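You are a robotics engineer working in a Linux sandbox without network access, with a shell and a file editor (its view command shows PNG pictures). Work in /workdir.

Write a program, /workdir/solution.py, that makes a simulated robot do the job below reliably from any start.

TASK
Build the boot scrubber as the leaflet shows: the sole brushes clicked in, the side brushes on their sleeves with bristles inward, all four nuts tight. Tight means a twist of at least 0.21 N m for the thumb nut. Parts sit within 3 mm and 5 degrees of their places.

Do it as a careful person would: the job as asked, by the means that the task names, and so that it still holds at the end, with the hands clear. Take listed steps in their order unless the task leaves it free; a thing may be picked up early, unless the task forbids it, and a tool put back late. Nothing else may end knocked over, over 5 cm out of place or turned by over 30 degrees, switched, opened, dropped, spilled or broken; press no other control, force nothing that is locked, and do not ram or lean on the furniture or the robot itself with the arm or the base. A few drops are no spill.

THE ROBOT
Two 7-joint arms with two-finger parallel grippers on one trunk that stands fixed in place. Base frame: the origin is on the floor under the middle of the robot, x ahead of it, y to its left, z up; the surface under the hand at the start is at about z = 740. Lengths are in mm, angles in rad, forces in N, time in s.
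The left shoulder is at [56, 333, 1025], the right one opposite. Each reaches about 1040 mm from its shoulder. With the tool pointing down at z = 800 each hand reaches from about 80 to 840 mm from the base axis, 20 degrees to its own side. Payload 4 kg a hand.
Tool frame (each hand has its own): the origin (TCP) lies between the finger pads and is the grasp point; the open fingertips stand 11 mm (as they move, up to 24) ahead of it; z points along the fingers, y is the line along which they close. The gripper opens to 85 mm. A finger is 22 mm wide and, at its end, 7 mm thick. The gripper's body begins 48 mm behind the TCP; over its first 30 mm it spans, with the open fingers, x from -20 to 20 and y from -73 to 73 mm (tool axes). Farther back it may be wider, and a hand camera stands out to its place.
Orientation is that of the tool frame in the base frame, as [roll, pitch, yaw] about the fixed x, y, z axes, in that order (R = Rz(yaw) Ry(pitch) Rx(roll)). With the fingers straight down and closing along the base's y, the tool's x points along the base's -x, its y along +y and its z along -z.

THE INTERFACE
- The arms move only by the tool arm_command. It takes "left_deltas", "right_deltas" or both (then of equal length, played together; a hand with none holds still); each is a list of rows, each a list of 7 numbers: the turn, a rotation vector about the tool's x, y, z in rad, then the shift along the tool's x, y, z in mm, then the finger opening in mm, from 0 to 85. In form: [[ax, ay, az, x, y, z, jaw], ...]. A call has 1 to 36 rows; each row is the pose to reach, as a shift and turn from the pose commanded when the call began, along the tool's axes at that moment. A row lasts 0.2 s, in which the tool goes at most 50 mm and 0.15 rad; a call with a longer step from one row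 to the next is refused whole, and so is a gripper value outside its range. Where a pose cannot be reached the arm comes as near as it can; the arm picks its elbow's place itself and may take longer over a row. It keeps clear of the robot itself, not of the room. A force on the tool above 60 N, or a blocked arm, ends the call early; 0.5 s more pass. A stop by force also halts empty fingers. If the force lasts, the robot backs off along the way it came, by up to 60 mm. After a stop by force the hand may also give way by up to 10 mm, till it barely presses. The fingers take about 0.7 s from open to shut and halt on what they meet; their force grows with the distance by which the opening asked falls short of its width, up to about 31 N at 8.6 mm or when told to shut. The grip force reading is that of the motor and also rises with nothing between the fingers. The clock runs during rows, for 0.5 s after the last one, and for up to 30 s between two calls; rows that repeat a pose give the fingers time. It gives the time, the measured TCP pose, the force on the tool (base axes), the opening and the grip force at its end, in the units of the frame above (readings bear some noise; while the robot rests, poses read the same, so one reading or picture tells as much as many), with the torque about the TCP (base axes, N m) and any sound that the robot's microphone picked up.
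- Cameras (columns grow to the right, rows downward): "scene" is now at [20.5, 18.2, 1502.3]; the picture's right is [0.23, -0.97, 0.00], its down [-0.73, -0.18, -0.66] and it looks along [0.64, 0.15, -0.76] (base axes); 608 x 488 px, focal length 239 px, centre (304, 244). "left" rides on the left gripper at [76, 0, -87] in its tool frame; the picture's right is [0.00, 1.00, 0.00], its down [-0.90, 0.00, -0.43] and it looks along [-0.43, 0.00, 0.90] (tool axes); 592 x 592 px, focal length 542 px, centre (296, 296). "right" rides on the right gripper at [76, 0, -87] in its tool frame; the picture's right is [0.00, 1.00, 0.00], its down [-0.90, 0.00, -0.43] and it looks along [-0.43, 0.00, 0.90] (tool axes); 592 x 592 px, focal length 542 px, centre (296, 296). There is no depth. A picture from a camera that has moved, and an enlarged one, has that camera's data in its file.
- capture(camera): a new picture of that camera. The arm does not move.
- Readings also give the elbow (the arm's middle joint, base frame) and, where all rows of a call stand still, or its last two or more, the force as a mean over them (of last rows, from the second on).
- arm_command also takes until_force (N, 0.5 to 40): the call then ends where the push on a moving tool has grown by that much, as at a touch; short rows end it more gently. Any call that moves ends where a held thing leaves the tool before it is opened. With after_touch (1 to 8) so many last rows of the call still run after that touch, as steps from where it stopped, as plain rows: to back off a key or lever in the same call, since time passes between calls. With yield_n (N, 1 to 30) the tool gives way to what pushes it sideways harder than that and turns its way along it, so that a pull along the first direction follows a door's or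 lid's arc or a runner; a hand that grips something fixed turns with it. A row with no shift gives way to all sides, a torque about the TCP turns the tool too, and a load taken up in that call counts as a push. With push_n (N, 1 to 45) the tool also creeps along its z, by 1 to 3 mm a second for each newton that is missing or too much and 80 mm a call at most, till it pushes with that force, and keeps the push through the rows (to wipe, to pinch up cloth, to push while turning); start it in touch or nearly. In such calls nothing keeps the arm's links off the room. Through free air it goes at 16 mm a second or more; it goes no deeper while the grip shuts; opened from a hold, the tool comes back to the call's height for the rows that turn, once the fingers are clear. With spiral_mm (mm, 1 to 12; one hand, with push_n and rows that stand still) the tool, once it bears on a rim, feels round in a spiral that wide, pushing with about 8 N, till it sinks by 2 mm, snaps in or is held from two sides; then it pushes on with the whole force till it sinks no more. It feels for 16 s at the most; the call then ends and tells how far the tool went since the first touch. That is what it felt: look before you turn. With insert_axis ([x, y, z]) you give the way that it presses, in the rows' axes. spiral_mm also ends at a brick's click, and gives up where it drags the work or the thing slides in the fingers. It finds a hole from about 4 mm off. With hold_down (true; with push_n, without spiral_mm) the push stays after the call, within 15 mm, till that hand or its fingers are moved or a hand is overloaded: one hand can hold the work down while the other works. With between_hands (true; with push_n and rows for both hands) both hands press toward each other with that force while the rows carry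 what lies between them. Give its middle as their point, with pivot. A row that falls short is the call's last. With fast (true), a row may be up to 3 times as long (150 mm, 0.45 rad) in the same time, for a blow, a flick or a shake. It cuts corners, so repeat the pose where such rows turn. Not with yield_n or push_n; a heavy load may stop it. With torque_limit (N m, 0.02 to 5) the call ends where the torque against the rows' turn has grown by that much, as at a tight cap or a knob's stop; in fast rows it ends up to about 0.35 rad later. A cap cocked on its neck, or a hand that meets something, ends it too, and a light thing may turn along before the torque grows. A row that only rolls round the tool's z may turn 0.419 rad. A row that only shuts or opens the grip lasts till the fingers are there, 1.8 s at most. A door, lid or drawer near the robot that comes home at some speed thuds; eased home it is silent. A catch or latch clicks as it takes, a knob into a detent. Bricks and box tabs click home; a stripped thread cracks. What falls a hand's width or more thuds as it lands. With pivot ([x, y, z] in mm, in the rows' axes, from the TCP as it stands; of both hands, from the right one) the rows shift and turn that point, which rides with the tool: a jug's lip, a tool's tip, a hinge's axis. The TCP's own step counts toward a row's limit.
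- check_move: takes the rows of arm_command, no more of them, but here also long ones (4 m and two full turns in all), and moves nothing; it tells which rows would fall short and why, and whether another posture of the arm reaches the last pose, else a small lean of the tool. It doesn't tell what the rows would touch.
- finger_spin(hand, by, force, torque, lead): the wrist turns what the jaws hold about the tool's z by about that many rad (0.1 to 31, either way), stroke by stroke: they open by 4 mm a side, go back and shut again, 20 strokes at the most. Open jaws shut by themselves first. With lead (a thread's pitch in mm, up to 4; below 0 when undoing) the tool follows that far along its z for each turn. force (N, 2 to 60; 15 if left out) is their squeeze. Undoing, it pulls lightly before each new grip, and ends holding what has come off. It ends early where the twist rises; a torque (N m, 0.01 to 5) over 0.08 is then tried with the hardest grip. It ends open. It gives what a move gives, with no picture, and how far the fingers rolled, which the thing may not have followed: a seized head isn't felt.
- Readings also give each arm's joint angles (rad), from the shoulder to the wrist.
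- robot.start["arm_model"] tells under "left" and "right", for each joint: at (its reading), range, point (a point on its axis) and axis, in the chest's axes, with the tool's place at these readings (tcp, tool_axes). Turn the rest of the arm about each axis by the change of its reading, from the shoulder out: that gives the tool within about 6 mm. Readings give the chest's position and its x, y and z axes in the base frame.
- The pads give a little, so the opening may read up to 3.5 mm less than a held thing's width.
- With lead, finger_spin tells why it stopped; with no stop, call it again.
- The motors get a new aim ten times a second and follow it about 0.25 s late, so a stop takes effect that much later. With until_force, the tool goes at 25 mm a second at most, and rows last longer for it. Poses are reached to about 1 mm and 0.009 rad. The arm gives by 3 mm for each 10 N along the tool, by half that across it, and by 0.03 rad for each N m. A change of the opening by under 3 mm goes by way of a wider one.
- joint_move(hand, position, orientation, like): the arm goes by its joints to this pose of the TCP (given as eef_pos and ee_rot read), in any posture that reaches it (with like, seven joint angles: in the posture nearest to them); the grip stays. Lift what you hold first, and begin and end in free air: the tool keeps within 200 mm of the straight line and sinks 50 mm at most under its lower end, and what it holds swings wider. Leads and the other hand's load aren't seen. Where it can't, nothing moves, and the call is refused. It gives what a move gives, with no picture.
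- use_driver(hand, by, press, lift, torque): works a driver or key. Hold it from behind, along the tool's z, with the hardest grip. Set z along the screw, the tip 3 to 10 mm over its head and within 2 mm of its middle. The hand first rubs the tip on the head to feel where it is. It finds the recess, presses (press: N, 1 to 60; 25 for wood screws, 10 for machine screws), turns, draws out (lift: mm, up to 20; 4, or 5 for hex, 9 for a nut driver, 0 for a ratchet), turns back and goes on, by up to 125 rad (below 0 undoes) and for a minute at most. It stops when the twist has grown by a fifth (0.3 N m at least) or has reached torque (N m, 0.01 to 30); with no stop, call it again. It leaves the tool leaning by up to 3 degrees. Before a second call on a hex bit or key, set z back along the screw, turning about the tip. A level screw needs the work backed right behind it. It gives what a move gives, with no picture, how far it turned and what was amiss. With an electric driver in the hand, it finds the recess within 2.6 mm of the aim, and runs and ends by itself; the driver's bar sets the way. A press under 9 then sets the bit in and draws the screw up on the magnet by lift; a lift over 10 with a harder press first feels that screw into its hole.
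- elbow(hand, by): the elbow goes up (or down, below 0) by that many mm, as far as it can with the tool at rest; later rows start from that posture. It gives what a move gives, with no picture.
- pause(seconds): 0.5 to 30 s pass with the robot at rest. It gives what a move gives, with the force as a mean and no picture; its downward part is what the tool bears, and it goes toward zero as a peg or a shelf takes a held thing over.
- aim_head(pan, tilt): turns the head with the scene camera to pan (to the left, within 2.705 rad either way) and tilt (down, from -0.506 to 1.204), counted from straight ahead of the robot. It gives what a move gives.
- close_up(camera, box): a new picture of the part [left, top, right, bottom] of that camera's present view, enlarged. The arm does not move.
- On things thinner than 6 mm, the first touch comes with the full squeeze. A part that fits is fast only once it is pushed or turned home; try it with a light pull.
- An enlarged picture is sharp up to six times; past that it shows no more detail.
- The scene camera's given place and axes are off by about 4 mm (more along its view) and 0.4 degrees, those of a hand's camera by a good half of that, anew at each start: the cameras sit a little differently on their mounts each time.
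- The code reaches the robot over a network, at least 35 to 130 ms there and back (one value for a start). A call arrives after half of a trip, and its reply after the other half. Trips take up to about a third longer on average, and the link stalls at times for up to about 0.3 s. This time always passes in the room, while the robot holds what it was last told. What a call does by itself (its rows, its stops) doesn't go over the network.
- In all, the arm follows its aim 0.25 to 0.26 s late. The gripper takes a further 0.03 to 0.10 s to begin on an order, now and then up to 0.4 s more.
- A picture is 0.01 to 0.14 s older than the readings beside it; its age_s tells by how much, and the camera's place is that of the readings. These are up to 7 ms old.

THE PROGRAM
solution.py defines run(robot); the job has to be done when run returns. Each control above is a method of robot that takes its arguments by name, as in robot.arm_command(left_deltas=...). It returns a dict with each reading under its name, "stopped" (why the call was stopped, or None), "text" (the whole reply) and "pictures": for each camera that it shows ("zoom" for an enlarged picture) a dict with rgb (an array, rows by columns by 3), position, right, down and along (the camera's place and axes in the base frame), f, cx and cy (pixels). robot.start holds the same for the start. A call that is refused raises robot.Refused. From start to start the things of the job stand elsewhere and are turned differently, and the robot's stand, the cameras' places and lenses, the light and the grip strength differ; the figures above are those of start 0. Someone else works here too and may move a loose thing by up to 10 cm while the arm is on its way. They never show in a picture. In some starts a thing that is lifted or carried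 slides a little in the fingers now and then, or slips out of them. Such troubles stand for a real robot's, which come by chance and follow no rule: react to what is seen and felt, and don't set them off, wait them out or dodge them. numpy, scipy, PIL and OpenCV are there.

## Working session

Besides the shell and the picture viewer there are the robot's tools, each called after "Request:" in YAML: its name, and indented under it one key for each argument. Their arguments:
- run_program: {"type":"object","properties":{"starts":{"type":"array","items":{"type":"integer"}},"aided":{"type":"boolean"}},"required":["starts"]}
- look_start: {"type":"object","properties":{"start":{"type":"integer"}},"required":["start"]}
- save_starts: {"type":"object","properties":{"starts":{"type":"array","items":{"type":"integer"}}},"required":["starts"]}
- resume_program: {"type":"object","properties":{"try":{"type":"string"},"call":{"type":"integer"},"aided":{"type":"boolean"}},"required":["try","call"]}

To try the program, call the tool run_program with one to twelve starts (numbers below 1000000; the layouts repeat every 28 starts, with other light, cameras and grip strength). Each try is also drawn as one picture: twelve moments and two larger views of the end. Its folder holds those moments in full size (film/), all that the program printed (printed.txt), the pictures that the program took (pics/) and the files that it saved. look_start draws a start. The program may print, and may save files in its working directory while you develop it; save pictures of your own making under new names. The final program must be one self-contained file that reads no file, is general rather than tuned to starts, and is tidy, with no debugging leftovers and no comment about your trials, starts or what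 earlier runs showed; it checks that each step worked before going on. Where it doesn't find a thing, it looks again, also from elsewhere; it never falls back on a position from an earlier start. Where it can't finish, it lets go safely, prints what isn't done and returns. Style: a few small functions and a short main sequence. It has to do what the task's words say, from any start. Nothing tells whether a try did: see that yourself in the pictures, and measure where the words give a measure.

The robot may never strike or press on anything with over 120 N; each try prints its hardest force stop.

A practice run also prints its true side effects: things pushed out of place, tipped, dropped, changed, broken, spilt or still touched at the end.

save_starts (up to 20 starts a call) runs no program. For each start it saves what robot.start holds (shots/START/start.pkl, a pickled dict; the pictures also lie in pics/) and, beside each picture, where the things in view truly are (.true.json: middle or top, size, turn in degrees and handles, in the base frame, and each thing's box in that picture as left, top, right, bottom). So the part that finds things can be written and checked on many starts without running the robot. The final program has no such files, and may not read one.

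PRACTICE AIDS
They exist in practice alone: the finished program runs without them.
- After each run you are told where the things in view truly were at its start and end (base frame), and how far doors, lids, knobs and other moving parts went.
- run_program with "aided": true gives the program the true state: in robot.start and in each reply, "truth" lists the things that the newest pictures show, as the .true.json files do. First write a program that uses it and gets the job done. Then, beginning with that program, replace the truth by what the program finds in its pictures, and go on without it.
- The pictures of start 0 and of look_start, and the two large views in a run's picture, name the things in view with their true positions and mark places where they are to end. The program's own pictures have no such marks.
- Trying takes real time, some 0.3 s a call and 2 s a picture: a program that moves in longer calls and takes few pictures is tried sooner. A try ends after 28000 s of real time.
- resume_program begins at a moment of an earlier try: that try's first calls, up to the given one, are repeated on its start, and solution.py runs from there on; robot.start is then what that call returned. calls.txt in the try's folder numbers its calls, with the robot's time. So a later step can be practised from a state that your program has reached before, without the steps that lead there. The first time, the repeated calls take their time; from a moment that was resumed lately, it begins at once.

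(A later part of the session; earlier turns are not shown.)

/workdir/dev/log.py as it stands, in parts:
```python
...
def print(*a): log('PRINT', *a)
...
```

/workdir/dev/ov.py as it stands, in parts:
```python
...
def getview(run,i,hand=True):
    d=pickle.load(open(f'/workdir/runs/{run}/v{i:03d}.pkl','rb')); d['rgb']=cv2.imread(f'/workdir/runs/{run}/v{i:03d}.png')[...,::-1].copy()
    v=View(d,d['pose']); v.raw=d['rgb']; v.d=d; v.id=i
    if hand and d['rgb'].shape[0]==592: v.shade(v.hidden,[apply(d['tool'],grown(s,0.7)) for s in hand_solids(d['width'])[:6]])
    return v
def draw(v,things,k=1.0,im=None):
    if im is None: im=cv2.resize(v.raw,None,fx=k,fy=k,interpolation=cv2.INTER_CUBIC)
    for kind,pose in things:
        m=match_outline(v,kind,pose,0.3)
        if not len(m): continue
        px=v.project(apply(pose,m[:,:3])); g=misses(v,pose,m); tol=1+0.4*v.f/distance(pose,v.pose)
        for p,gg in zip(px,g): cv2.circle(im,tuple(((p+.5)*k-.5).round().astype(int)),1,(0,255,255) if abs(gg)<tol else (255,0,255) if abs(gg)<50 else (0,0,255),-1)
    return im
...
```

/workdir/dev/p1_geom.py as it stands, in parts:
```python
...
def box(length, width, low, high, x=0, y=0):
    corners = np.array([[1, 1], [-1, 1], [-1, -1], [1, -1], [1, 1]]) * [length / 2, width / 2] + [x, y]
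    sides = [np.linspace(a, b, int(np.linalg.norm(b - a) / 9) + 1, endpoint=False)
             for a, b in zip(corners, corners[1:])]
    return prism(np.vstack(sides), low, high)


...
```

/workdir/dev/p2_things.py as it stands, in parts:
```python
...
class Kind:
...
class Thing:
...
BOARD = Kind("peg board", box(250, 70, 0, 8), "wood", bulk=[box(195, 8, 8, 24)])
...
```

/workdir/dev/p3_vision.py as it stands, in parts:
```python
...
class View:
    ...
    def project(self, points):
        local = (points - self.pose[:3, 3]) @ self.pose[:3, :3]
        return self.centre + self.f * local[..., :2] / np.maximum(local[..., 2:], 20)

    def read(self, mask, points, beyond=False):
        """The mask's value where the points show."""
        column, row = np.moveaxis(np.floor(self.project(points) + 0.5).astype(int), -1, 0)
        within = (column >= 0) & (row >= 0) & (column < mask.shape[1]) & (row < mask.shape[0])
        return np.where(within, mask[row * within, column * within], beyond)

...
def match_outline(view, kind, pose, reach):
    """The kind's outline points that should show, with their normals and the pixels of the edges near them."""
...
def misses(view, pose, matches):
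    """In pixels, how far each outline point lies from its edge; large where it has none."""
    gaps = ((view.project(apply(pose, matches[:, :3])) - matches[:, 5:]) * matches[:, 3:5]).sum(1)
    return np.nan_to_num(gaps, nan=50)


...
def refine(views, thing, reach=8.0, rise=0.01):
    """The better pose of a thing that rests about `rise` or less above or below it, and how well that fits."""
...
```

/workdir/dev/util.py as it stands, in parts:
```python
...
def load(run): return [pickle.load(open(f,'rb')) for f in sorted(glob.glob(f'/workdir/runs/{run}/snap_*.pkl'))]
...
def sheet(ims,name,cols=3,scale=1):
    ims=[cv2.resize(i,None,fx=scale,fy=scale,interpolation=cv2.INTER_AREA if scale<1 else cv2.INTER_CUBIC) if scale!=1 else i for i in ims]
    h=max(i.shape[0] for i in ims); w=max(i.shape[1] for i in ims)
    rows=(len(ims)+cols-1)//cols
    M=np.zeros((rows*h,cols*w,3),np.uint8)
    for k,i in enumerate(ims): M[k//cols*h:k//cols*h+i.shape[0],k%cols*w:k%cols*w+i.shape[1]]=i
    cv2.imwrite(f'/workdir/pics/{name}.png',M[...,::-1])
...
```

```bash
cd /workdir; cat dev/util.py; python - <<'E'
import cv2,numpy as np
ims=[cv2.imread(f'runs/013_start{r}/v{i:03d}.png') for r,i in (('4',16),('4',23),('22',16),('26',16))]
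print([i.shape for i in ims])
ims=[i[380:800,250:1350] for i in ims]
cv2.imwrite('pics/t.png',np.vstack(ims))
E
```

```text
import pickle,glob,numpy as np,cv2,json
def load(run): return [pickle.load(open(f,'rb')) for f in sorted(glob.glob(f'/workdir/runs/{run}/snap_*.pkl'))]
def proj(p,X):
    d=np.array(X,float)-p['position']; z=d@p['along']
    return np.stack([p['cx']+p['f']*(d@p['right'])/z,p['cy']+p['f']*(d@p['down'])/z],-1)
def ray(p,uv):
    uv=np.array(uv,float)
    return p['along']+((uv[...,0:1]-p['cx'])*p['right']+(uv[...,1:2]-p['cy'])*p['down'])/p['f']
def onz(p,uv,z):
    d=ray(p,uv); return p['position']+d*((z-p['position'][2])/d[...,2:3])
def sheet(ims,name,cols=3,scale=1):
    ims=[cv2.resize(i,None,fx=scale,fy=scale,interpolation=cv2.INTER_AREA if scale<1 else cv2.INTER_CUBIC) if scale!=1 else i for i in ims]
    h=max(i.shape[0] for i in ims); w=max(i.shape[1] for i in ims)
    rows=(len(ims)+cols-1)//cols
    M=np.zeros((rows*h,cols*w,3),np.uint8)
    for k,i in enumerate(ims): M[k//cols*h:k//cols*h+i.shape[0],k%cols*w:k%cols*w+i.shape[1]]=i
    cv2.imwrite(f'/workdir/pics/{name}.png',M[...,::-1])
from scipy.spatial.transform import Rotation as Rot
def tool(s,h): return np.array(s['read'][h+'_eef_pos']),Rot.from_euler('xyz',s['read'][h+'_ee_rot']).as_matrix()
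def rect(p,o,a,b,ra,rb,k=2,grid=10,lab=20):
    A,B=np.meshgrid(np.arange(ra[0],ra[1],1/k),np.arange(rb[0],rb[1],1/k))
    uv=proj(p,np.array(o)+A[...,None]*np.array(a)+B[...,None]*np.array(b)).astype(np.float32)-0.5
    im=cv2.remap(p['rgb'],uv[...,0],uv[...,1],cv2.INTER_CUBIC)
    if grid:
        ov=im.copy()
        for x in range(int(np.ceil(ra[0]/grid))*grid,ra[1],grid):
            c=int((x-ra[0])*k); ov[:,c]=(0,255,255) if x%lab==0 else (0,120,255)
            if x%lab==0: cv2.putText(im,str(x),(c,10),0,0.35,(255,255,0)); cv2.putText(ov,str(x),(c,10),0,0.35,(255,255,0))
        for y in range(int(np.ceil(rb[0]/grid))*grid,rb[1],grid):
            c=int((y-rb[0])*k); ov[c]=(0,255,255) if y%lab==0 else (0,120,255)
            if y%lab==0: cv2.putText(im,str(y),(0,c),0,0.35,(255,255,0)); cv2.putText(ov,str(y),(0,c),0,0.35,(255,255,0))
        im=cv2.addWeighted(im,0.7,ov,0.3,0)
    return im
[(1269, 1581, 3), (1269, 1581, 3), (1269, 1581, 3), (1269, 1581, 3)]
```

View /workdir/pics/t.png

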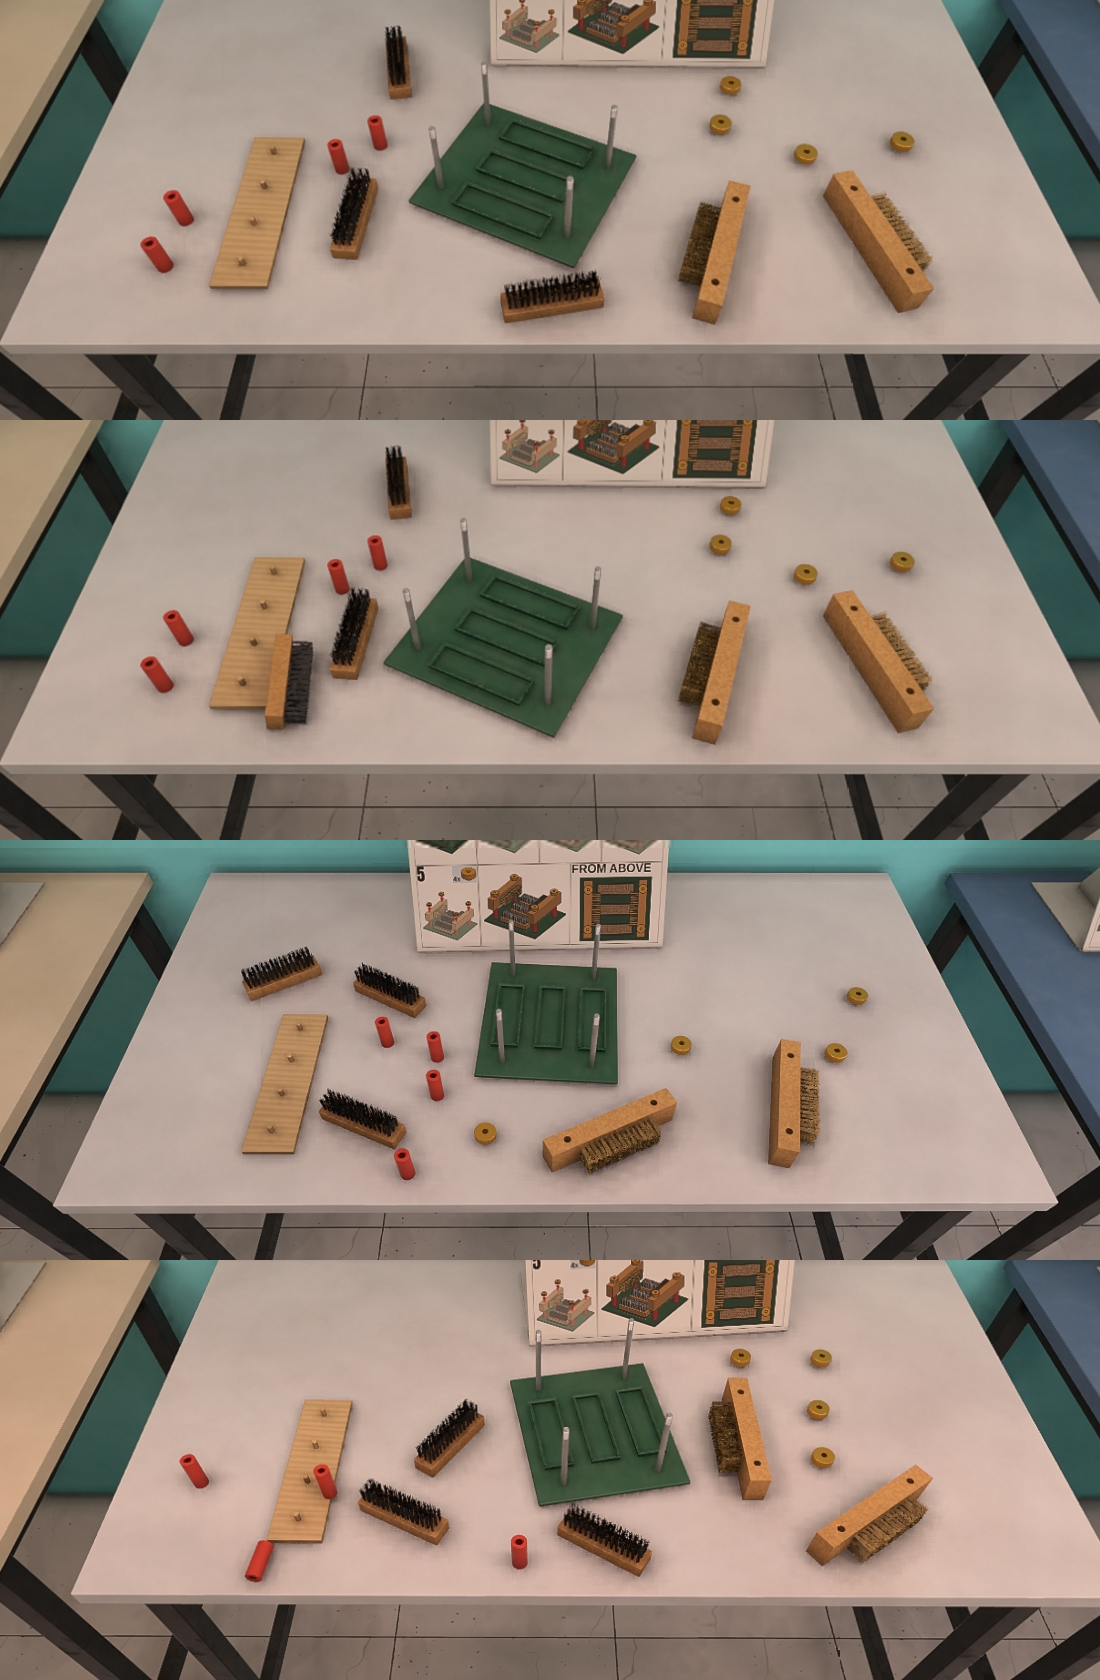

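```bash
cd /workdir; grep -H -m2 'detect peg' runs/01[13]_start*/log.txt | cut -c1-140; cat > /tmp/b.py <<'E'
import sys; sys.argv=['x']
exec(open('/workdir/dev/ov.py').read().split("if __name__")[0])
for r in ('4','22','26','0','1','13'):
    v=getview(f'013_start{r}',16)
    t=pickle.load(open(f'/workdir/runs/013_start{r}/v016.pkl','rb'))['truth']
    print(r,[x for x in t if 'peg' in x['name'] or 'board' in x['name'] or 'rack' in x['name']][:1])
    g=np.mgrid[300:1000:1,200:700:1,748:749].reshape(3,-1).T
    m=v.read(v.colours['wood'],g).reshape(700,500).astype(np.uint8)
    m=cv2.morphologyEx(m,cv2.MORPH_OPEN,np.ones((45,45),np.uint8))
    for c in cv2.findContours(m,0,2)[0]: print('   ',np.round(cv2.minAreaRect(c)[1]))
E
python /tmp/b.py
```

```text
runs/011_start0/log.txt:   25.1    detect peg board 2 1 [0.74, 0.52, 0.3, 0.29]
runs/011_start0/log.txt:  123.2    detect peg board 16 1 [0.78, 0.53, 0.31, 0.28]
runs/011_start2/log.txt:   22.9    detect peg board 2 1 [0.68, 0.4, 0.4, 0.38]
runs/011_start2/log.txt:  127.6    detect peg board 16 1 [0.62, 0.41, 0.4, 0.39]
runs/013_start0/log.txt:   25.1    detect peg board 2 1 [0.71, 0.65, 0.41, 0.4, 0.39]
runs/013_start0/log.txt:  123.7    detect peg board 16 1 [0.78, 0.75, 0.51, 0.45, 0.41]
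runs/013_start1/log.txt:   22.4    detect peg board 2 0 [0.58, 0.56, 0.55, 0.5, 0.5]
runs/013_start1/log.txt:  117.1    detect peg board 16 0 [0.57, 0.56, 0.53, 0.49, 0.47]
runs/013_start13/log.txt:   21.1    detect peg board 2 1 [0.64, 0.64, 0.45, 0.44, 0.38]
runs/013_start13/log.txt:  124.9    detect peg board 16 1 [0.63, 0.63, 0.46, 0.41, 0.41]
runs/013_start22/log.txt:   22.5    detect peg board 2 0 [0.58, 0.58, 0.43, 0.39, 0.33]
runs/013_start22/log.txt:  115.8    detect peg board 16 0 [0.6, 0.57, 0.39, 0.37, 0.35]
runs/013_start26/log.txt:   22.3    detect peg board 2 1 [0.72, 0.7, 0.42, 0.4, 0.35]
runs/013_start26/log.txt:  123.1    detect peg board 16 1 [0.68, 0.68, 0.5, 0.46, 0.37]
runs/013_start4/log.txt:   30.1    detect peg board 2 1 [0.66, 0.65, 0.4, 0.37, 0.34]
runs/013_start4/log.txt:  124.3    detect peg board 16 0 [0.52, 0.52, 0.45, 0.38, 0.35]
4 []
    [249.  69.]
22 []
    [247.  68.]
26 []
    [121.  68.]
    [99. 68.]
0 []
    [249.  69.]
1 []
    [240.  69.]
13 []
    [249.  70.]
```

```bash
cd /workdir; cat > /tmp/b.py <<'E'
import sys; sys.argv=['x']
exec(open('/workdir/dev/ov.py').read().split("if __name__")[0])
ims=[]
for r in ('4','22','1','13'):
    v=getview(f'013_start{r}',16)
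    F=[f for f in pickle.load(open(f'/workdir/runs/013_start{r}/fits.pkl','rb')) if f['kind']=='peg board' and f['ids']==[16]]
    f=max(F,key=lambda f:f['sup']); im=draw(v,[(BOARD,f['poses'][0])],3)
    c=(v.project(f['poses'][0][:3,3])*3).astype(int); ims.append(im[c[1]-300:c[1]+300,c[0]-200:c[0]+200])
sheet(ims,'t',4)
E
python /tmp/b.py
```

```text
(no output)
```

View /workdir/pics/t.png

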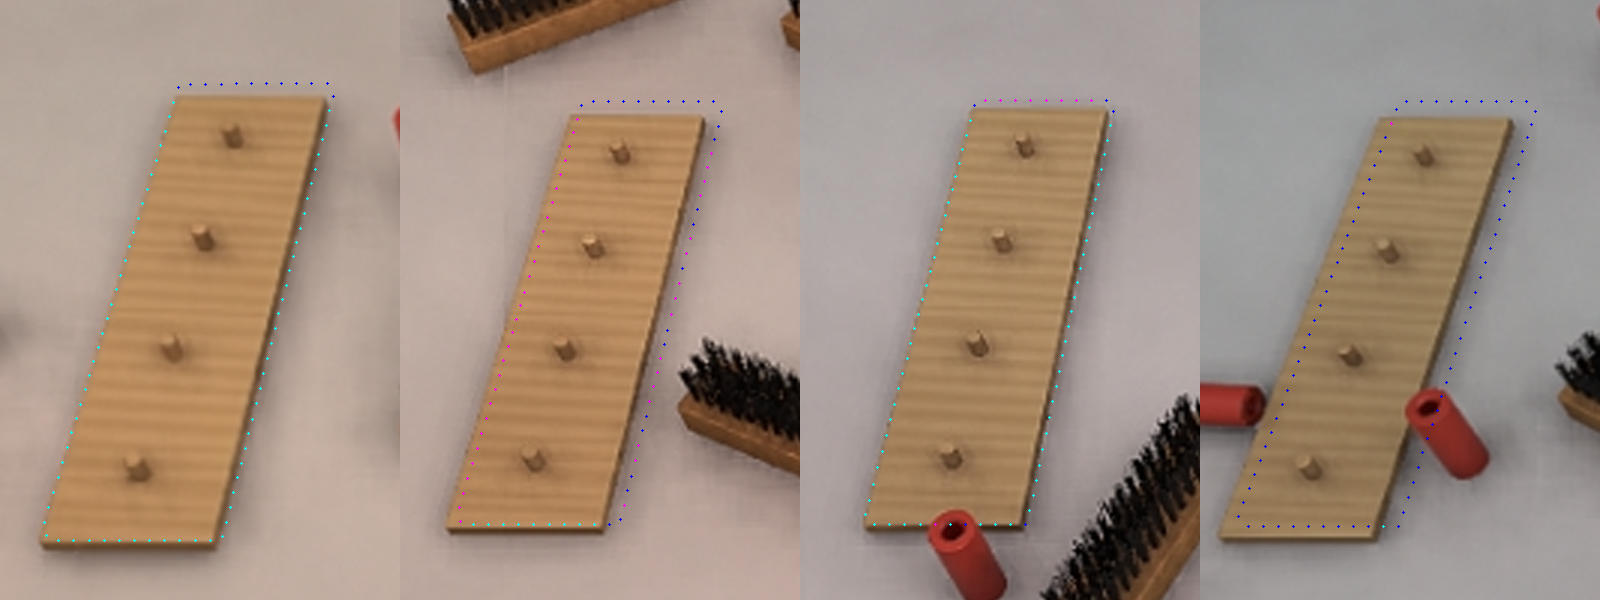

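```bash
cd /workdir; grep -n '^ *\(10[89]\|11[01]\)\b' runs/013_start4/calls.txt | cut -c1-400; grep -n '' runs/013_start1/log.txt | awk '$2>470 && $2<535' | cut -c1-200 | grep -v detect; cat > /tmp/b.py <<'E'
import sys; sys.argv=['x']
exec(open('/workdir/dev/ov.py').read().split("if __name__")[0])
for r in ('4','22','1','13','0'):
    v=getview(f'013_start{r}',16)
    F=[f for f in pickle.load(open(f'/workdir/runs/013_start{r}/fits.pkl','rb')) if f['kind']=='peg board' and f['ids']==[16]]
    f=max(F,key=lambda f:f['sup']); v.pose=f['cams'][0]; out=[]
    for L,W,H in product((238,240,242,244,246),(66,68,70),(4,6,8)):
        k=Kind('b',box(L,W,0,H),'wood'); p,s=refine([v],Thing(k,f['poses'][0])); m=match_outline(v,k,p,1); g=misses(v,p,m)
        out.append((round(float(np.mean(np.minimum(g**2,4))),2),round(float(s),2),L,W,H))
    print(r,sorted(out)[:3])
E
python /tmp/b.py
```

```text
108:108 202.8 s arm_command
109:109 204.3 s arm_command
110:110 206.3 s arm_command
111:111 207.4 s pause
276:  470.7  . #310 r arm_c 1  [ 648.8 -197.2  814.9] h-159.1 l[ 0.1 -0.2] F [0.8, -0.9, 0.1] w 33.2 q [0.1, 0.9, -0.3, 1.2, 0.2, 1.1, -0.0]
277:  472.3  . #311 r arm_c 5  [ 649.7 -196.9  897.8] h-159.1 l[ 0.1 -0.2] F [0.8, 0.3, -0.1] w 33.2 q [0.1, 0.8, -0.3, 1.1, 0.2, 1.3, 0.0]
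278:  473.3 > confirm <sleeve [-92. -66.   9.] y-0.00 t0> right
279:  474.1  . #313 r arm_c 1  [ 646.9 -197.4  931.6] h-159.1 l[0. 0.] F [0.1, 0.6, -0.7] w 33.2 q [0.1, 0.8, -0.3, 1.0, 0.2, 1.3, 0.0]
280:  475.2    fit sleeve [46] sup 0.81 [-0.271, 0.235, -0.345, -0.001]
281:  475.2  > check_plate
282:  475.2     fit plate [46] sup 0.98 [-0.784, 0.412, -0.0, 0.001]
283:  475.2 > relay <sleeve [867.95 181.38 740.  ] y-5.90 t0>
284:  475.2  > take <sleeve [867.95 181.38 740.  ] y-5.90 t0> <left c0.3 hold [12.2  0.  57.1] h-0.0 l[ 0. 30.]>
285:  478.9   . #317 r arm_c 5  [ 481.6 -196.7  981.1] h-159.1 l[ 0.  -0.1] F [0.6, 0.2, 0.8] w 33.2 q [0.1, 0.4, -0.3, 1.6, 0.1, 1.2, -0.1]
286:  483.1   . #319 r arm_c 12  [ 399.2 -639.5 1000.7] h137.7 l[ 0.1 -0. ] F [0.1, 0.6, -0.4] w 33.2 q [-0.7, 0.4, 0.1, 1.5, -0.0, 1.2, 0.0]
287:  488.6   . #321 l arm_c 16  [787.  191.9 915.6] h174.2 l[ 0.3 30.1] F [0.2, -0.2, -0.3] w 33.6 q [0.3, 0.8, 0.1, 1.2, -0.0, 0.6, -0.1]
289:  491.2   . #324 l arm_c 4  [833.1 177.2 840.3] h-177.2 l[-0.3 29.8] F [0.7, -0.3, 0.4] w 33.6 q [0.3, 1.0, 0.2, 1.0, -0.0, 0.6, -0.3]
290:  492.3     fit sleeve [47, 48] sup 0.94 [0.03, -0.156, -0.638, 0.003]
291:  494.0   . #327 l arm_c 1  [837.2 175.7 832.3] h-176.9 l[ 0.1 30. ] F [-0.2, 0.6, 0.3] w 33.6 q [0.3, 1.0, 0.2, 1.0, -0.0, 0.6, -0.3]
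292:  495.8   . #329 l arm_c 1  [837.2 177.1 832. ] h-176.9 l[ 0.1 30. ] F [0.4, 0.1, -1.1] w 33.6 q [0.3, 1.0, 0.2, 1.0, -0.0, 0.6, -0.3]
293:  499.2   . #331 l arm_c 9 {'until_force': 8} [858.2 178.7 796.2] h-176.9 l[ 0.1 30. ] F [1.2, 0.0, -0.2] w 33.6 q [0.3, 1.1, 0.2, 0.9, -0.0, 0.6, -0.3]
294:  500.4   . #332 l arm_c 1  [858.  178.8 796. ] h-176.9 l[ 0.1 30. ] F [1.0, 0.2, -0.3] w 19.9 q [0.3, 1.1, 0.2, 0.9, -0.0, 0.6, -0.3]
295:  502.4   . #333 l arm_c 7  [857.8 178.9 930.3] h-177.0 l[ 0.1 30.1] F [0.2, -0.2, -0.8] w 19.9 q [0.3, 1.0, 0.2, 0.8, -0.0, 0.9, -0.3]
296:  503.5  > set_down <sleeve [563.93 115.81 740.  ] y-0.00 t0> <left c0.6 hold [12.2  0.  57.1] h-0.0 l[ 0. 30.]>
297:  505.0   . #335 l arm_c 5  [830.  179.4 933.7] h-177.2 l[-0.2 15.3] F [0.0, -0.2, 0.0] w 19.9 q [0.2, 1.3, 0.2, 0.0, -0.1, 1.6, -0.3] left hand out of reach, approached as far as the arm can: row
298:  506.1   !! TROUBLE the left arm did not arrive: None
299:  506.1  !! TROUBLE the left arm did not arrive: None
300:  506.1 PRINT trouble: the left arm did not arrive: None
301:  506.1 > survey
302:  508.4  . #338 l arm_c 3  [827.8 179.4 933.7] h-177.2 l[-0.2 14.9] F [0.0, 0.5, -0.2] w 19.9 q [0.2, 1.3, 0.2, 0.0, -0.2, 1.6, -0.3] left hand out of reach, approached as far as the arm can: row 
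308:  510.5     <plate [ 585.12 -103.01  740.  ] y88.52 t0>
309:  510.5     <leaflet [ 861.7  -170.84  740.01] y-92.71 t63>
310:  510.5     <peg board [587.45 312.84 739.99] y-179.96 t0>
311:  510.5     <side brush [ 537.84 -274.96  740.  ] y-0.68 t0>
312:  510.5     <side brush [ 604.77 -542.15  740.01] y16.39 t0>
313:  510.5     <nut [ 749.03 -271.1   740.  ] y0.88 t0>
314:  510.5     <nut [ 757.87 -336.35  740.  ] y-0.81 t0>
315:  510.5     <nut [ 614.16 -390.95  740.  ] y-1.88 t0>
316:  510.5     <nut [ 666.52 -401.87  740.  ] y0.17 t0>
317:  510.5 extent [ 388.93 -709.19 1018.6   549.53] filled 6
318:  510.5 > set_down <sleeve [563.93 115.81 740.  ] y-0.00 t0> <left c0.6 hold [12.2  0.  57.1] h-0.0 l[ 0. 30.]>
319:  520.0  . #345 l arm_c 3  [826.  180.3 933.4] h-177.1 l[-0.2 14.6] F [0.8, 0.0, 0.0] w 19.9 q [0.2, 1.3, 0.2, 0.0, -0.2, 1.6, -0.3] left hand out of reach, approached as far as the arm can: row 1
320:  521.0  !! TROUBLE the left arm did not arrive: None
321:  521.0 PRINT trouble: the left arm did not arrive: None
322:  521.0 > survey
323:  523.0  . #348 l arm_c 2  [824.4 180.3 933. ] h-177.1 l[ 0.  14.3] F [0.6, 0.9, -0.4] w 19.9 q [0.2, 1.3, 0.2, 0.0, -0.2, 1.6, -0.3] left hand out of reach, approached as far as the arm can: row 
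329:  525.0     <plate [ 585.15 -103.    740.  ] y88.53 t0>
330:  525.0     <leaflet [ 861.72 -170.84  740.01] y-92.72 t63>
331:  525.0     <peg board [587.83 312.84 739.99] y-179.96 t0>
332:  525.0     <side brush [ 537.84 -274.97  740.  ] y-0.68 t0>
333:  525.0     <side brush [ 604.77 -542.15  740.01] y16.40 t0>
334:  525.0     <nut [ 749.08 -271.12  740.  ] y0.43 t0>
335:  525.0     <nut [ 614.08 -391.01  740.  ] y8.09 t0>
336:  525.0     <nut [ 666.63 -401.84  740.  ] y0.49 t0>
337:  525.0     <nut [ 757.89 -336.38  740.  ] y-1.25 t0>
338:  525.0 extent [ 388.93 -709.19 1018.6   549.53] filled 6
339:  525.0 > set_down <sleeve [563.93 115.81 740.  ] y-0.00 t0> <left c0.6 hold [12.2  0.  57.1] h-0.0 l[ 0. 30.]>
340:  533.7  . #355 l arm_c 2  [822.4 179.2 932.5] h-177.1 l[-0.3 13.9] F [-0.8, 0.1, -0.4] w 19.9 q [0.2, 1.3, 0.2, 0.0, -0.2, 1.6, -0.3] left hand out of reach, approached as far as the arm can: row
341:  534.8  !! TROUBLE the left arm did not arrive: None
342:  534.8 PRINT trouble: the left arm did not arrive: None
343:  534.8 > survey
4 [(0.11, 0.99, 246, 68, 6), (0.15, 0.99, 246, 66, 8), (0.17, 0.99, 246, 68, 8)]
22 [(0.04, 0.99, 246, 66, 8), (0.05, 1.0, 244, 66, 8), (0.07, 1.0, 246, 68, 6)]
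1 [(0.17, 0.96, 246, 68, 6), (0.18, 0.97, 244, 68, 8), (0.28, 0.92, 246, 68, 8)]
13 [(0.13, 0.99, 246, 66, 8), (0.17, 0.99, 246, 66, 6), (0.21, 0.99, 244, 66, 8)]
0 [(0.77, 0.83, 246, 66, 6), (0.8, 0.83, 246, 66, 8), (0.93, 0.74, 242, 66, 6)]
```

```bash
cd /workdir; cat dev/exp.py; grep -n '' runs/013_start22/log.txt | grep "until_force': 30" -A3 | cut -c1-200;  grep -n '' runs/013_start4/log.txt | grep "until_force': 30" -B1 -A3 | tail -5| cut -c1-200; grep -n '' runs/013_start26/log.txt | grep "until_force': 30" -B1 -A3 | cut -c1-200; cat > solution.py <<'E'
def run(robot):
    print(robot.start['text'][:1500])
    for s in (0.5,1,2):
        r=robot.pause(seconds=s); print(r['right_eef_pos'],r['right_contact_force'],r['right_torque'])
E
```

```text
np.set_printoptions(precision=1, suppress=True, linewidth=200)
F=open('log.txt','w')
def P(*a): print(*a,file=F,flush=True)
def mkarm(robot,side,jaw):
    arm=Arm.__new__(Arm); arm.robot=robot; arm.side=side; arm.sign=1 if side=='left' else -1; arm.shoulder=np.array([60,330*arm.sign,1025]); arm.held=None; arm.heard=''; arm.jaw=jaw
    arm.call('pause',seconds=0.5); return arm
def st(arm,tag,ref=0):
    h,l=heading_and_lean(arm.pose)
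    P(tag,arm.pose[:3,3]-ref,f'h{np.degrees(h):.1f}',np.degrees(l),'F',arm.read('contact_force'),'T',arm.read('torque'),'w',arm.read('width'),f"t{arm.reply['clock']:.0f}",*[l[:90] for l in arm.reply['text'].split('\n') if l.startswith(('stop','heard','the ','fingers','strokes'))])
127:  241.9  . #131 r arm_c 29 {'until_force': 30} [561.7 -11.  775.3] h176.1 l[-0. 13.] F [9.5, -3.2, -0.2] w 41.1 q [0.4, 0.9, -0.5, 1.5, 0.8, 0.8, -1.3]
128:  243.3  . #132 r arm_c 1  [560.8 -10.6 775.5] h176.1 l[-0.1 12.8] F [0.4, 0.5, 0.4] w 51.6 q [0.4, 0.9, -0.5, 1.5, 0.8, 0.8, -1.3]
129:  245.3  . #133 r arm_c 7  [556.7  -7.7 895.5] h176.7 l[-0.1 11.8] F [-0.1, 0.2, 0.0] w 51.6 q [0.3, 0.8, -0.6, 1.4, 0.6, 1.0, -1.1]
130:  246.4 > survey
171:  293.1  . #158 l arm_c 1  [618.1  39.  773.2] h63.2 l[-0.3 -0.1] F [-3.0, 1.9, 0.9] w 40.9 q [0.4, 1.1, -0.3, 1.1, 0.3, 1.1, 1.4]
172:  295.7  . #159 l arm_c 10 {'until_force': 30} [617.8  77.1 773. ] h62.6 l[0.2 0.4] F [-1.4, -9.5, 0.2] w 40.9 q [0.3, 1.0, -0.3, 1.2, 0.3, 1.0, 1.5]
173:  297.1  . #160 l arm_c 1  [617.9  77.2 773. ] h62.6 l[0.2 0.4] F [-0.5, -0.3, 0.2] w 51.5 q [0.3, 1.0, -0.3, 1.2, 0.3, 1.0, 1.5]
174:  299.1  . #161 l arm_c 7  [618.6  86.1 894.8] h63.1 l[0. 0.] F [-0.1, -0.2, -0.8] w 51.5 q [0.3, 0.9, -0.3, 1.1, 0.2, 1.3, 1.5]
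175:  300.2 > survey
109:  188.4  . #103 r arm_c 1  [707.8 -82.6 773.4] h-169.2 l[0.1 0.1] F [0.1, 0.6, -0.3] w 41.0 q [0.3, 1.2, -0.3, 0.7, 0.3, 1.3, -0.3]
110:  191.8  . #104 r arm_c 25 {'until_force': 30} [ 656.  -105.4  778.4] h-169.3 l[-0.   0.7] F [-0.2, 0.1, -0.1] w 0.1 q [0.2, 1.0, -0.3, 1.1, 0.3, 1.1, -0.3] stopped in row 14 (right hand): the hel
111:  193.1  . #105 r arm_c 1  [ 656.1 -105.5  778.8] h-169.3 l[0.  0.8] F [0.7, -0.4, -0.3] w 51.6 q [0.2, 1.0, -0.3, 1.1, 0.3, 1.1, -0.3]
112:  194.9  . #106 r arm_c 6  [ 657.9 -107.1  897.2] h-169.4 l[0.1 0.8] F [0.3, 0.7, 0.8] w 51.6 q [0.2, 0.9, -0.3, 0.9, 0.3, 1.3, -0.3]
113:  196.0 > survey
--
171:  285.5  . #153 r arm_c 1  [671.6 -99.4 773.4] h-169.4 l[-0.2  0.1] F [-1.1, -0.7, 0.1] w 40.6 q [0.3, 1.1, -0.3, 0.9, 0.3, 1.1, -0.3]
172:  289.1  . #154 r arm_c 17 {'until_force': 30} [ 621.3 -147.   773.4] h-169.6 l[-0.8  0.1] F [0.6, -11.2, 2.3] w 4.4 q [0.2, 1.0, -0.3, 1.3, 0.3, 0.9, -0.3] stopped in row 15 (right hand): the hel
173:  290.7  . #155 r arm_c 1  [ 621.1 -146.6  774.7] h-169.5 l[-0.8  0.1] F [-1.0, 0.5, 1.7] w 52.4 q [0.2, 1.0, -0.3, 1.3, 0.3, 0.9, -0.3]
174:  292.8  . #156 r arm_c 7  [ 619.6 -138.2  895.5] h-169.5 l[0.1 0.2] F [-0.9, -0.4, -0.5] w 52.0 q [0.2, 0.8, -0.3, 1.2, 0.2, 1.2, -0.3]
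175:  293.9 > survey
--
215:  342.6  . #182 r arm_c 1  [ 638.4 -125.5  773.7] h-169.3 l[-0.1 -0.1] F [-0.1, -0.3, -0.4] w 40.7 q [0.2, 1.0, -0.3, 1.2, 0.3, 1.0, -0.3]
216:  344.8  . #183 r arm_c 8 {'until_force': 30} [ 611.3 -141.   773.2] h-169.3 l[-0.1 -0.1] F [-0.4, 0.6, 0.7] w 0.1 q [0.2, 1.0, -0.3, 1.3, 0.3, 0.9, -0.3] stopped in row 8 (right hand): the held t
217:  346.9  . #184 r arm_c 1  [ 611.1 -140.1  774.2] h-169.5 l[-0. -0.] F [-1.2, 0.5, 4.7] w 52.8 q [0.2, 1.0, -0.3, 1.3, 0.3, 0.9, -0.4]
218:  348.9  . #185 r arm_c 7  [ 609.  -138.9  893. ] h-169.6 l[-0.2 -0. ] F [-0.8, -0.4, 0.3] w 52.0 q [0.2, 0.8, -0.3, 1.2, 0.2, 1.2, -0.3]
219:  350.0 > survey
--
260:  401.6  . #213 r arm_c 1  [ 624.3 -132.9  774.1] h-169.2 l[-0.1  0.1] F [0.4, 0.3, 0.2] w 40.8 q [0.2, 1.0, -0.3, 1.2, 0.3, 1.0, -0.3]
261:  403.2  . #214 r arm_c 5 {'until_force': 30} [ 612.3 -142.9  774.1] h-169.0 l[0.4 0.9] F [6.8, 5.9, 0.5] w 40.8 q [0.2, 0.9, -0.3, 1.3, 0.3, 0.9, -0.3]
262:  404.6  . #215 r arm_c 1  [ 612.3 -142.8  774. ] h-169.0 l[0.4 0.9] F [0.4, 0.7, -0.8] w 51.7 q [0.2, 0.9, -0.3, 1.3, 0.3, 0.9, -0.3]
263:  406.6  . #216 r arm_c 7  [ 608.3 -146.7  893. ] h-169.0 l[0.1 0.3] F [-0.8, 0.0, -0.1] w 51.7 q [0.2, 0.8, -0.3, 1.2, 0.3, 1.2, -0.3]
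264:  407.6 > survey
```

Request:
resume_program:
  try: "013_start4"
  call: 108
  aided: true

```text
start 4: the program ran to its end; ended at 208 s after 3 calls; force stops 0; side effects: scrubber plate is still touched; picture: runs/014_start4/film.png
truly, at the start (base frame, mm): scrubber plate middle [688.0, 15.0, 799.0], turned -116.0 degrees; side brush middle [562.0, -215.0, 762.0], turned -19.0 degrees; side brush middle [578.0, -434.0, 762.0], turned -165.0 degrees; spacer sleeve middle [619.0, 453.0, 765.0], turned 81.0 degrees; spacer sleeve middle [708.0, 265.0, 765.0], turned -127.0 degrees; spacer sleeve middle [753.0, 218.0, 765.0], turned 3.0 degrees; spacer sleeve middle [547.0, 459.0, 765.0], turned -68.0 degrees; sole brush middle [617.0, 233.0, 762.0], turned 174.0 degrees; sole brush middle [908.0, 209.0, 762.0], turned -171.0 degrees; sole brush middle [491.0, -19.0, 762.0], turned 101.0 degrees; thumb nut middle [868.0, -288.0, 748.0], turned -55.0 degrees; thumb nut middle [787.0, -262.0, 748.0], turned -13.0 degrees; thumb nut middle [753.0, -511.0, 748.0], turned -133.0 degrees; thumb nut middle [729.0, -371.0, 748.0], turned 67.0 degrees
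truly, at the end (base frame, mm): scrubber plate middle [619.0, 41.0, 799.0], turned -117.0 degrees; side brush middle [562.0, -215.0, 762.0], turned -19.0 degrees; side brush middle [578.0, -434.0, 762.0], turned -165.0 degrees; spacer sleeve middle [619.0, 453.0, 765.0], turned 81.0 degrees; spacer sleeve middle [708.0, 265.0, 765.0], turned -127.0 degrees; spacer sleeve middle [753.0, 218.0, 765.0], turned 3.0 degrees; spacer sleeve middle [547.0, 459.0, 765.0], turned -68.0 degrees; sole brush middle [617.0, 233.0, 762.0], turned 174.0 degrees; sole brush middle [908.0, 209.0, 762.0], turned -171.0 degrees; sole brush middle [543.0, 302.0, 759.0], turned -175.0 degrees; thumb nut middle [868.0, -288.0, 748.0], turned -55.0 degrees; thumb nut middle [787.0, -262.0, 748.0], turned -13.0 degrees; thumb nut middle [753.0, -511.0, 748.0], turned -133.0 degrees; thumb nut middle [729.0, -371.0, 748.0], turned 67.0 degrees; leaflet middle [1015.0, -142.0, 873.0], turned -91.0 degrees
clock: 203.0
left_eef_pos: [398.0, 640.3, 1001.3]
left_ee_rot: [-3.142, -0.004, 0.738]
left_contact_force: [-0.3, -0.2, -0.1]
left_torque: [0.0, -0.01, 0.01]
left_width: 45.2
left_finger_force: 0.0
left_joint angles: [-0.4, 0.412, 0.511, 1.527, -0.208, 1.255, 0.201]
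left_elbow: [216.0, 399.9, 1410.8]
right_eef_pos: [616.3, 35.7, 775.4]
right_ee_rot: [3.121, -0.211, 1.105]
right_contact_force: [10.2, -4.4, -0.3]
right_torque: [-0.12, -0.13, -0.22]
right_width: 40.8
right_finger_force: 34.8
right_joint angles: [0.457, 0.991, -0.162, 1.197, 0.058, 0.77, 0.529]
right_elbow: [375.5, -179.6, 1255.0]
right joints allow a turn about the tool's z of: [4.189, -2.967]
chest position: [0.5, -0.2, 1024.8]
chest axes: [[1.0, 0.0, -0.0002], [0.0, 1.0, 0.0001], [0.0002, -0.0001, 1.0]]
head pan, tilt: [0.002, 0.951]
[615.6, 36.0, 775.5] [8.5, -5.5, -0.3] [-0.14, -0.32, -0.25]
[615.6, 36.1, 775.5] [8.0, -5.3, -0.5] [-0.17, -0.31, -0.23]
[615.5, 36.1, 775.5] [9.1, -4.5, -0.1] [-0.11, -0.32, -0.29]
```

```bash
cd /workdir; grep -n '' runs/013_start26/log.txt | awk '$2>488 && $2<545' | cut -c1-190 | grep -v '   <' | head -40; python - <<'E'
import cv2,numpy as np,glob
fs=sorted(glob.glob('runs/013_start26/v*.png'))
print([(f[-7:-4]) for f in fs if cv2.imread(f).shape[0]>1000])
E
```

```text
329:  489.2  . #273 l arm_c 4  [677.4 122.6 828.1] h145.6 l[-0.3  0.1] F [-0.1, -0.8, 0.4] w 45.1 q [0.2, 1.0, -0.2, 0.9, 0.2, 1.2, 0.2]
330:  490.2    fit sole brush [47, 48] sup 0.99 [0.09, -0.133, -0.203, -0.0]
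331:  491.2  . #276 l arm_c 1  [678.3 123.  819.7] h146.1 l[ 0.1 -0.2] F [0.2, 0.1, 0.7] w 45.1 q [0.2, 1.0, -0.2, 0.9, 0.2, 1.2, 0.2]
332:  494.6  . #278 l arm_c 9 {'until_force': 8} [680.  122.2 778.3] h145.6 l[ 0.1 -0.1] F [-0.1, 0.3, 0.2] w 45.1 q [0.2, 1.1, -0.2, 0.9, 0.2, 1.1, 0.2]
333:  495.8  . #279 l arm_c 1  [680.  122.2 778.7] h145.6 l[ 0.1 -0.1] F [-0.7, 0.0, 0.1] w 31.9 q [0.2, 1.1, -0.2, 0.9, 0.2, 1.1, 0.2]
334:  497.8  . #280 l arm_c 7  [679.9 123.1 910.8] h145.6 l[ 0.1 -0.1] F [-0.4, 0.3, -1.2] w 31.9 q [0.3, 1.0, -0.2, 0.8, 0.2, 1.4, 0.2]
335:  498.9 > insert <sole brush [ 0. 66.  9.] y-0.00 t0> <left c1.5 hold [ 0.   0.  38.5] h-0.0 l[0. 0.]>
336:  500.8  . #282 l arm_c 7  [604.  -81.4 913.6] h-168.9 l[-0.1  0.3] F [1.5, 0.5, -1.6] w 29.5 q [0.6, 1.1, -0.0, 0.5, 0.0, 1.5, -0.9] heard: thud
337:  501.9  !! TROUBLE a sole brush slipped from the fingers
338:  501.9 PRINT trouble: a sole brush slipped from the fingers
339:  502.9 . #284 l arm_c 1  [603.8 -81.2 914. ] h-169.1 l[-0.2  0.2] F [-0.6, 0.5, 0.1] w 13.2 q [0.6, 1.1, -0.0, 0.5, 0.0, 1.5, -0.8]
340:  502.9 > survey
341:  505.3  . #286 l arm_c 4  [477.9 -78.7 980.9] h-169.0 l[-0.1  0.2] F [-0.6, -0.4, 0.2] w 13.2 q [0.7, 0.7, -0.1, 1.0, 0.1, 1.4, -1.0]
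342:  511.5  . #288 l arm_c 19  [400.5 637.7 998.8] h-137.8 l[ 0.1 -0.2] F [-0.1, -0.8, 0.7] w 13.2 q [-0.5, 0.4, 0.3, 1.5, -0.1, 1.2, 0.1]
343:  513.6    detect plate 50 1 [0.97, 0.33, 0.28, 0.14, 0.07]
344:  513.6  > measure_plate
345:  519.5   . #295 r arm_c 14  [ 596.1 -130.  1024.6] h129.8 l[-0.1 12.4] F [-0.3, -0.5, -0.5] w 45.2 q [0.4, 0.6, -0.2, 1.1, 0.3, 1.4, -1.4]
346:  525.8   . #298 r arm_c 19  [ 616.2 -166.5 1023.6] h-92.8 l[-0.4 12.6] F [-0.4, -0.2, -0.5] w 45.2 q [-0.2, 0.8, -0.9, 1.0, 0.4, 1.4, 1.0]
347:  526.9     fit plate [51, 52] sup 0.94 [-0.208, 0.38, -0.001, 0.001]
348:  526.9      plate [ 613.84 -142.18  740.  ] y11.02 t0
349:  526.9    fit plate [50] sup 0.97 [0.0, 0.0, -0.0, -0.079, -0.191, 0.201, -0.0, 0.0, 0.0]
350:  526.9    detect leaflet 50 1 [0.84, 0.79, 0.72, 0.7]
351:  526.9    detect peg board 50 1 [0.89, 0.35, 0.35, 0.34, 0.28]
352:  526.9    detect side brush 50 2 [0.99, 0.99, 0.59, 0.57, 0.44, 0.37, 0.32]
353:  526.9    detect sole brush 50 1 [1.0]
354:  526.9    detect sleeve 50 4 [1.0, 1.0, 1.0, 0.77, 0.77, 0.75, 0.75, 0.65, 0.53, 0.52, 0.52, 0.5]
355:  526.9    detect nut 50 4 [0.99, 0.97, 0.97, 0.97]
370:  526.9 extent [ 455.39 -696.8  1071.48  549.5 ] filled 1
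371:  526.9 > take <sole brush [549.5  176.36 740.  ] y62.56 t0> <left c0.4 hold [ 0.   0.  38.5] h-0.0 l[0. 0.]>
372:  537.7  . #302 r arm_c 4  [ 481.2 -172.  1027.4] h-92.8 l[-0.1 -0.1] F [0.2, -0.5, -0.6] w 45.2 q [-0.2, 0.5, -0.9, 1.5, 0.4, 1.4, 0.8]
373:  543.0  . #304 r arm_c 18  [ 400.6 -634.9  997.7] h137.9 l[ 0.2 -0.1] F [1.7, 0.7, -0.3] w 45.2 q [-0.9, 0.4, -0.2, 1.5, 0.1, 1.2, -0.1]
['002', '016', '023', '030', '035', '040', '050', '074', '094', '114']
```

```bash
cd /workdir; python - <<'E'
import cv2,numpy as np,glob
a=cv2.imread('runs/013_start26/v050.png')[400:800,550:1150]
b=cv2.imread('runs/013_start26/v052.png')
cv2.imwrite('pics/t.png',np.hstack([cv2.resize(a,(888,592)),b]))
E
```

```text
(no output)
```

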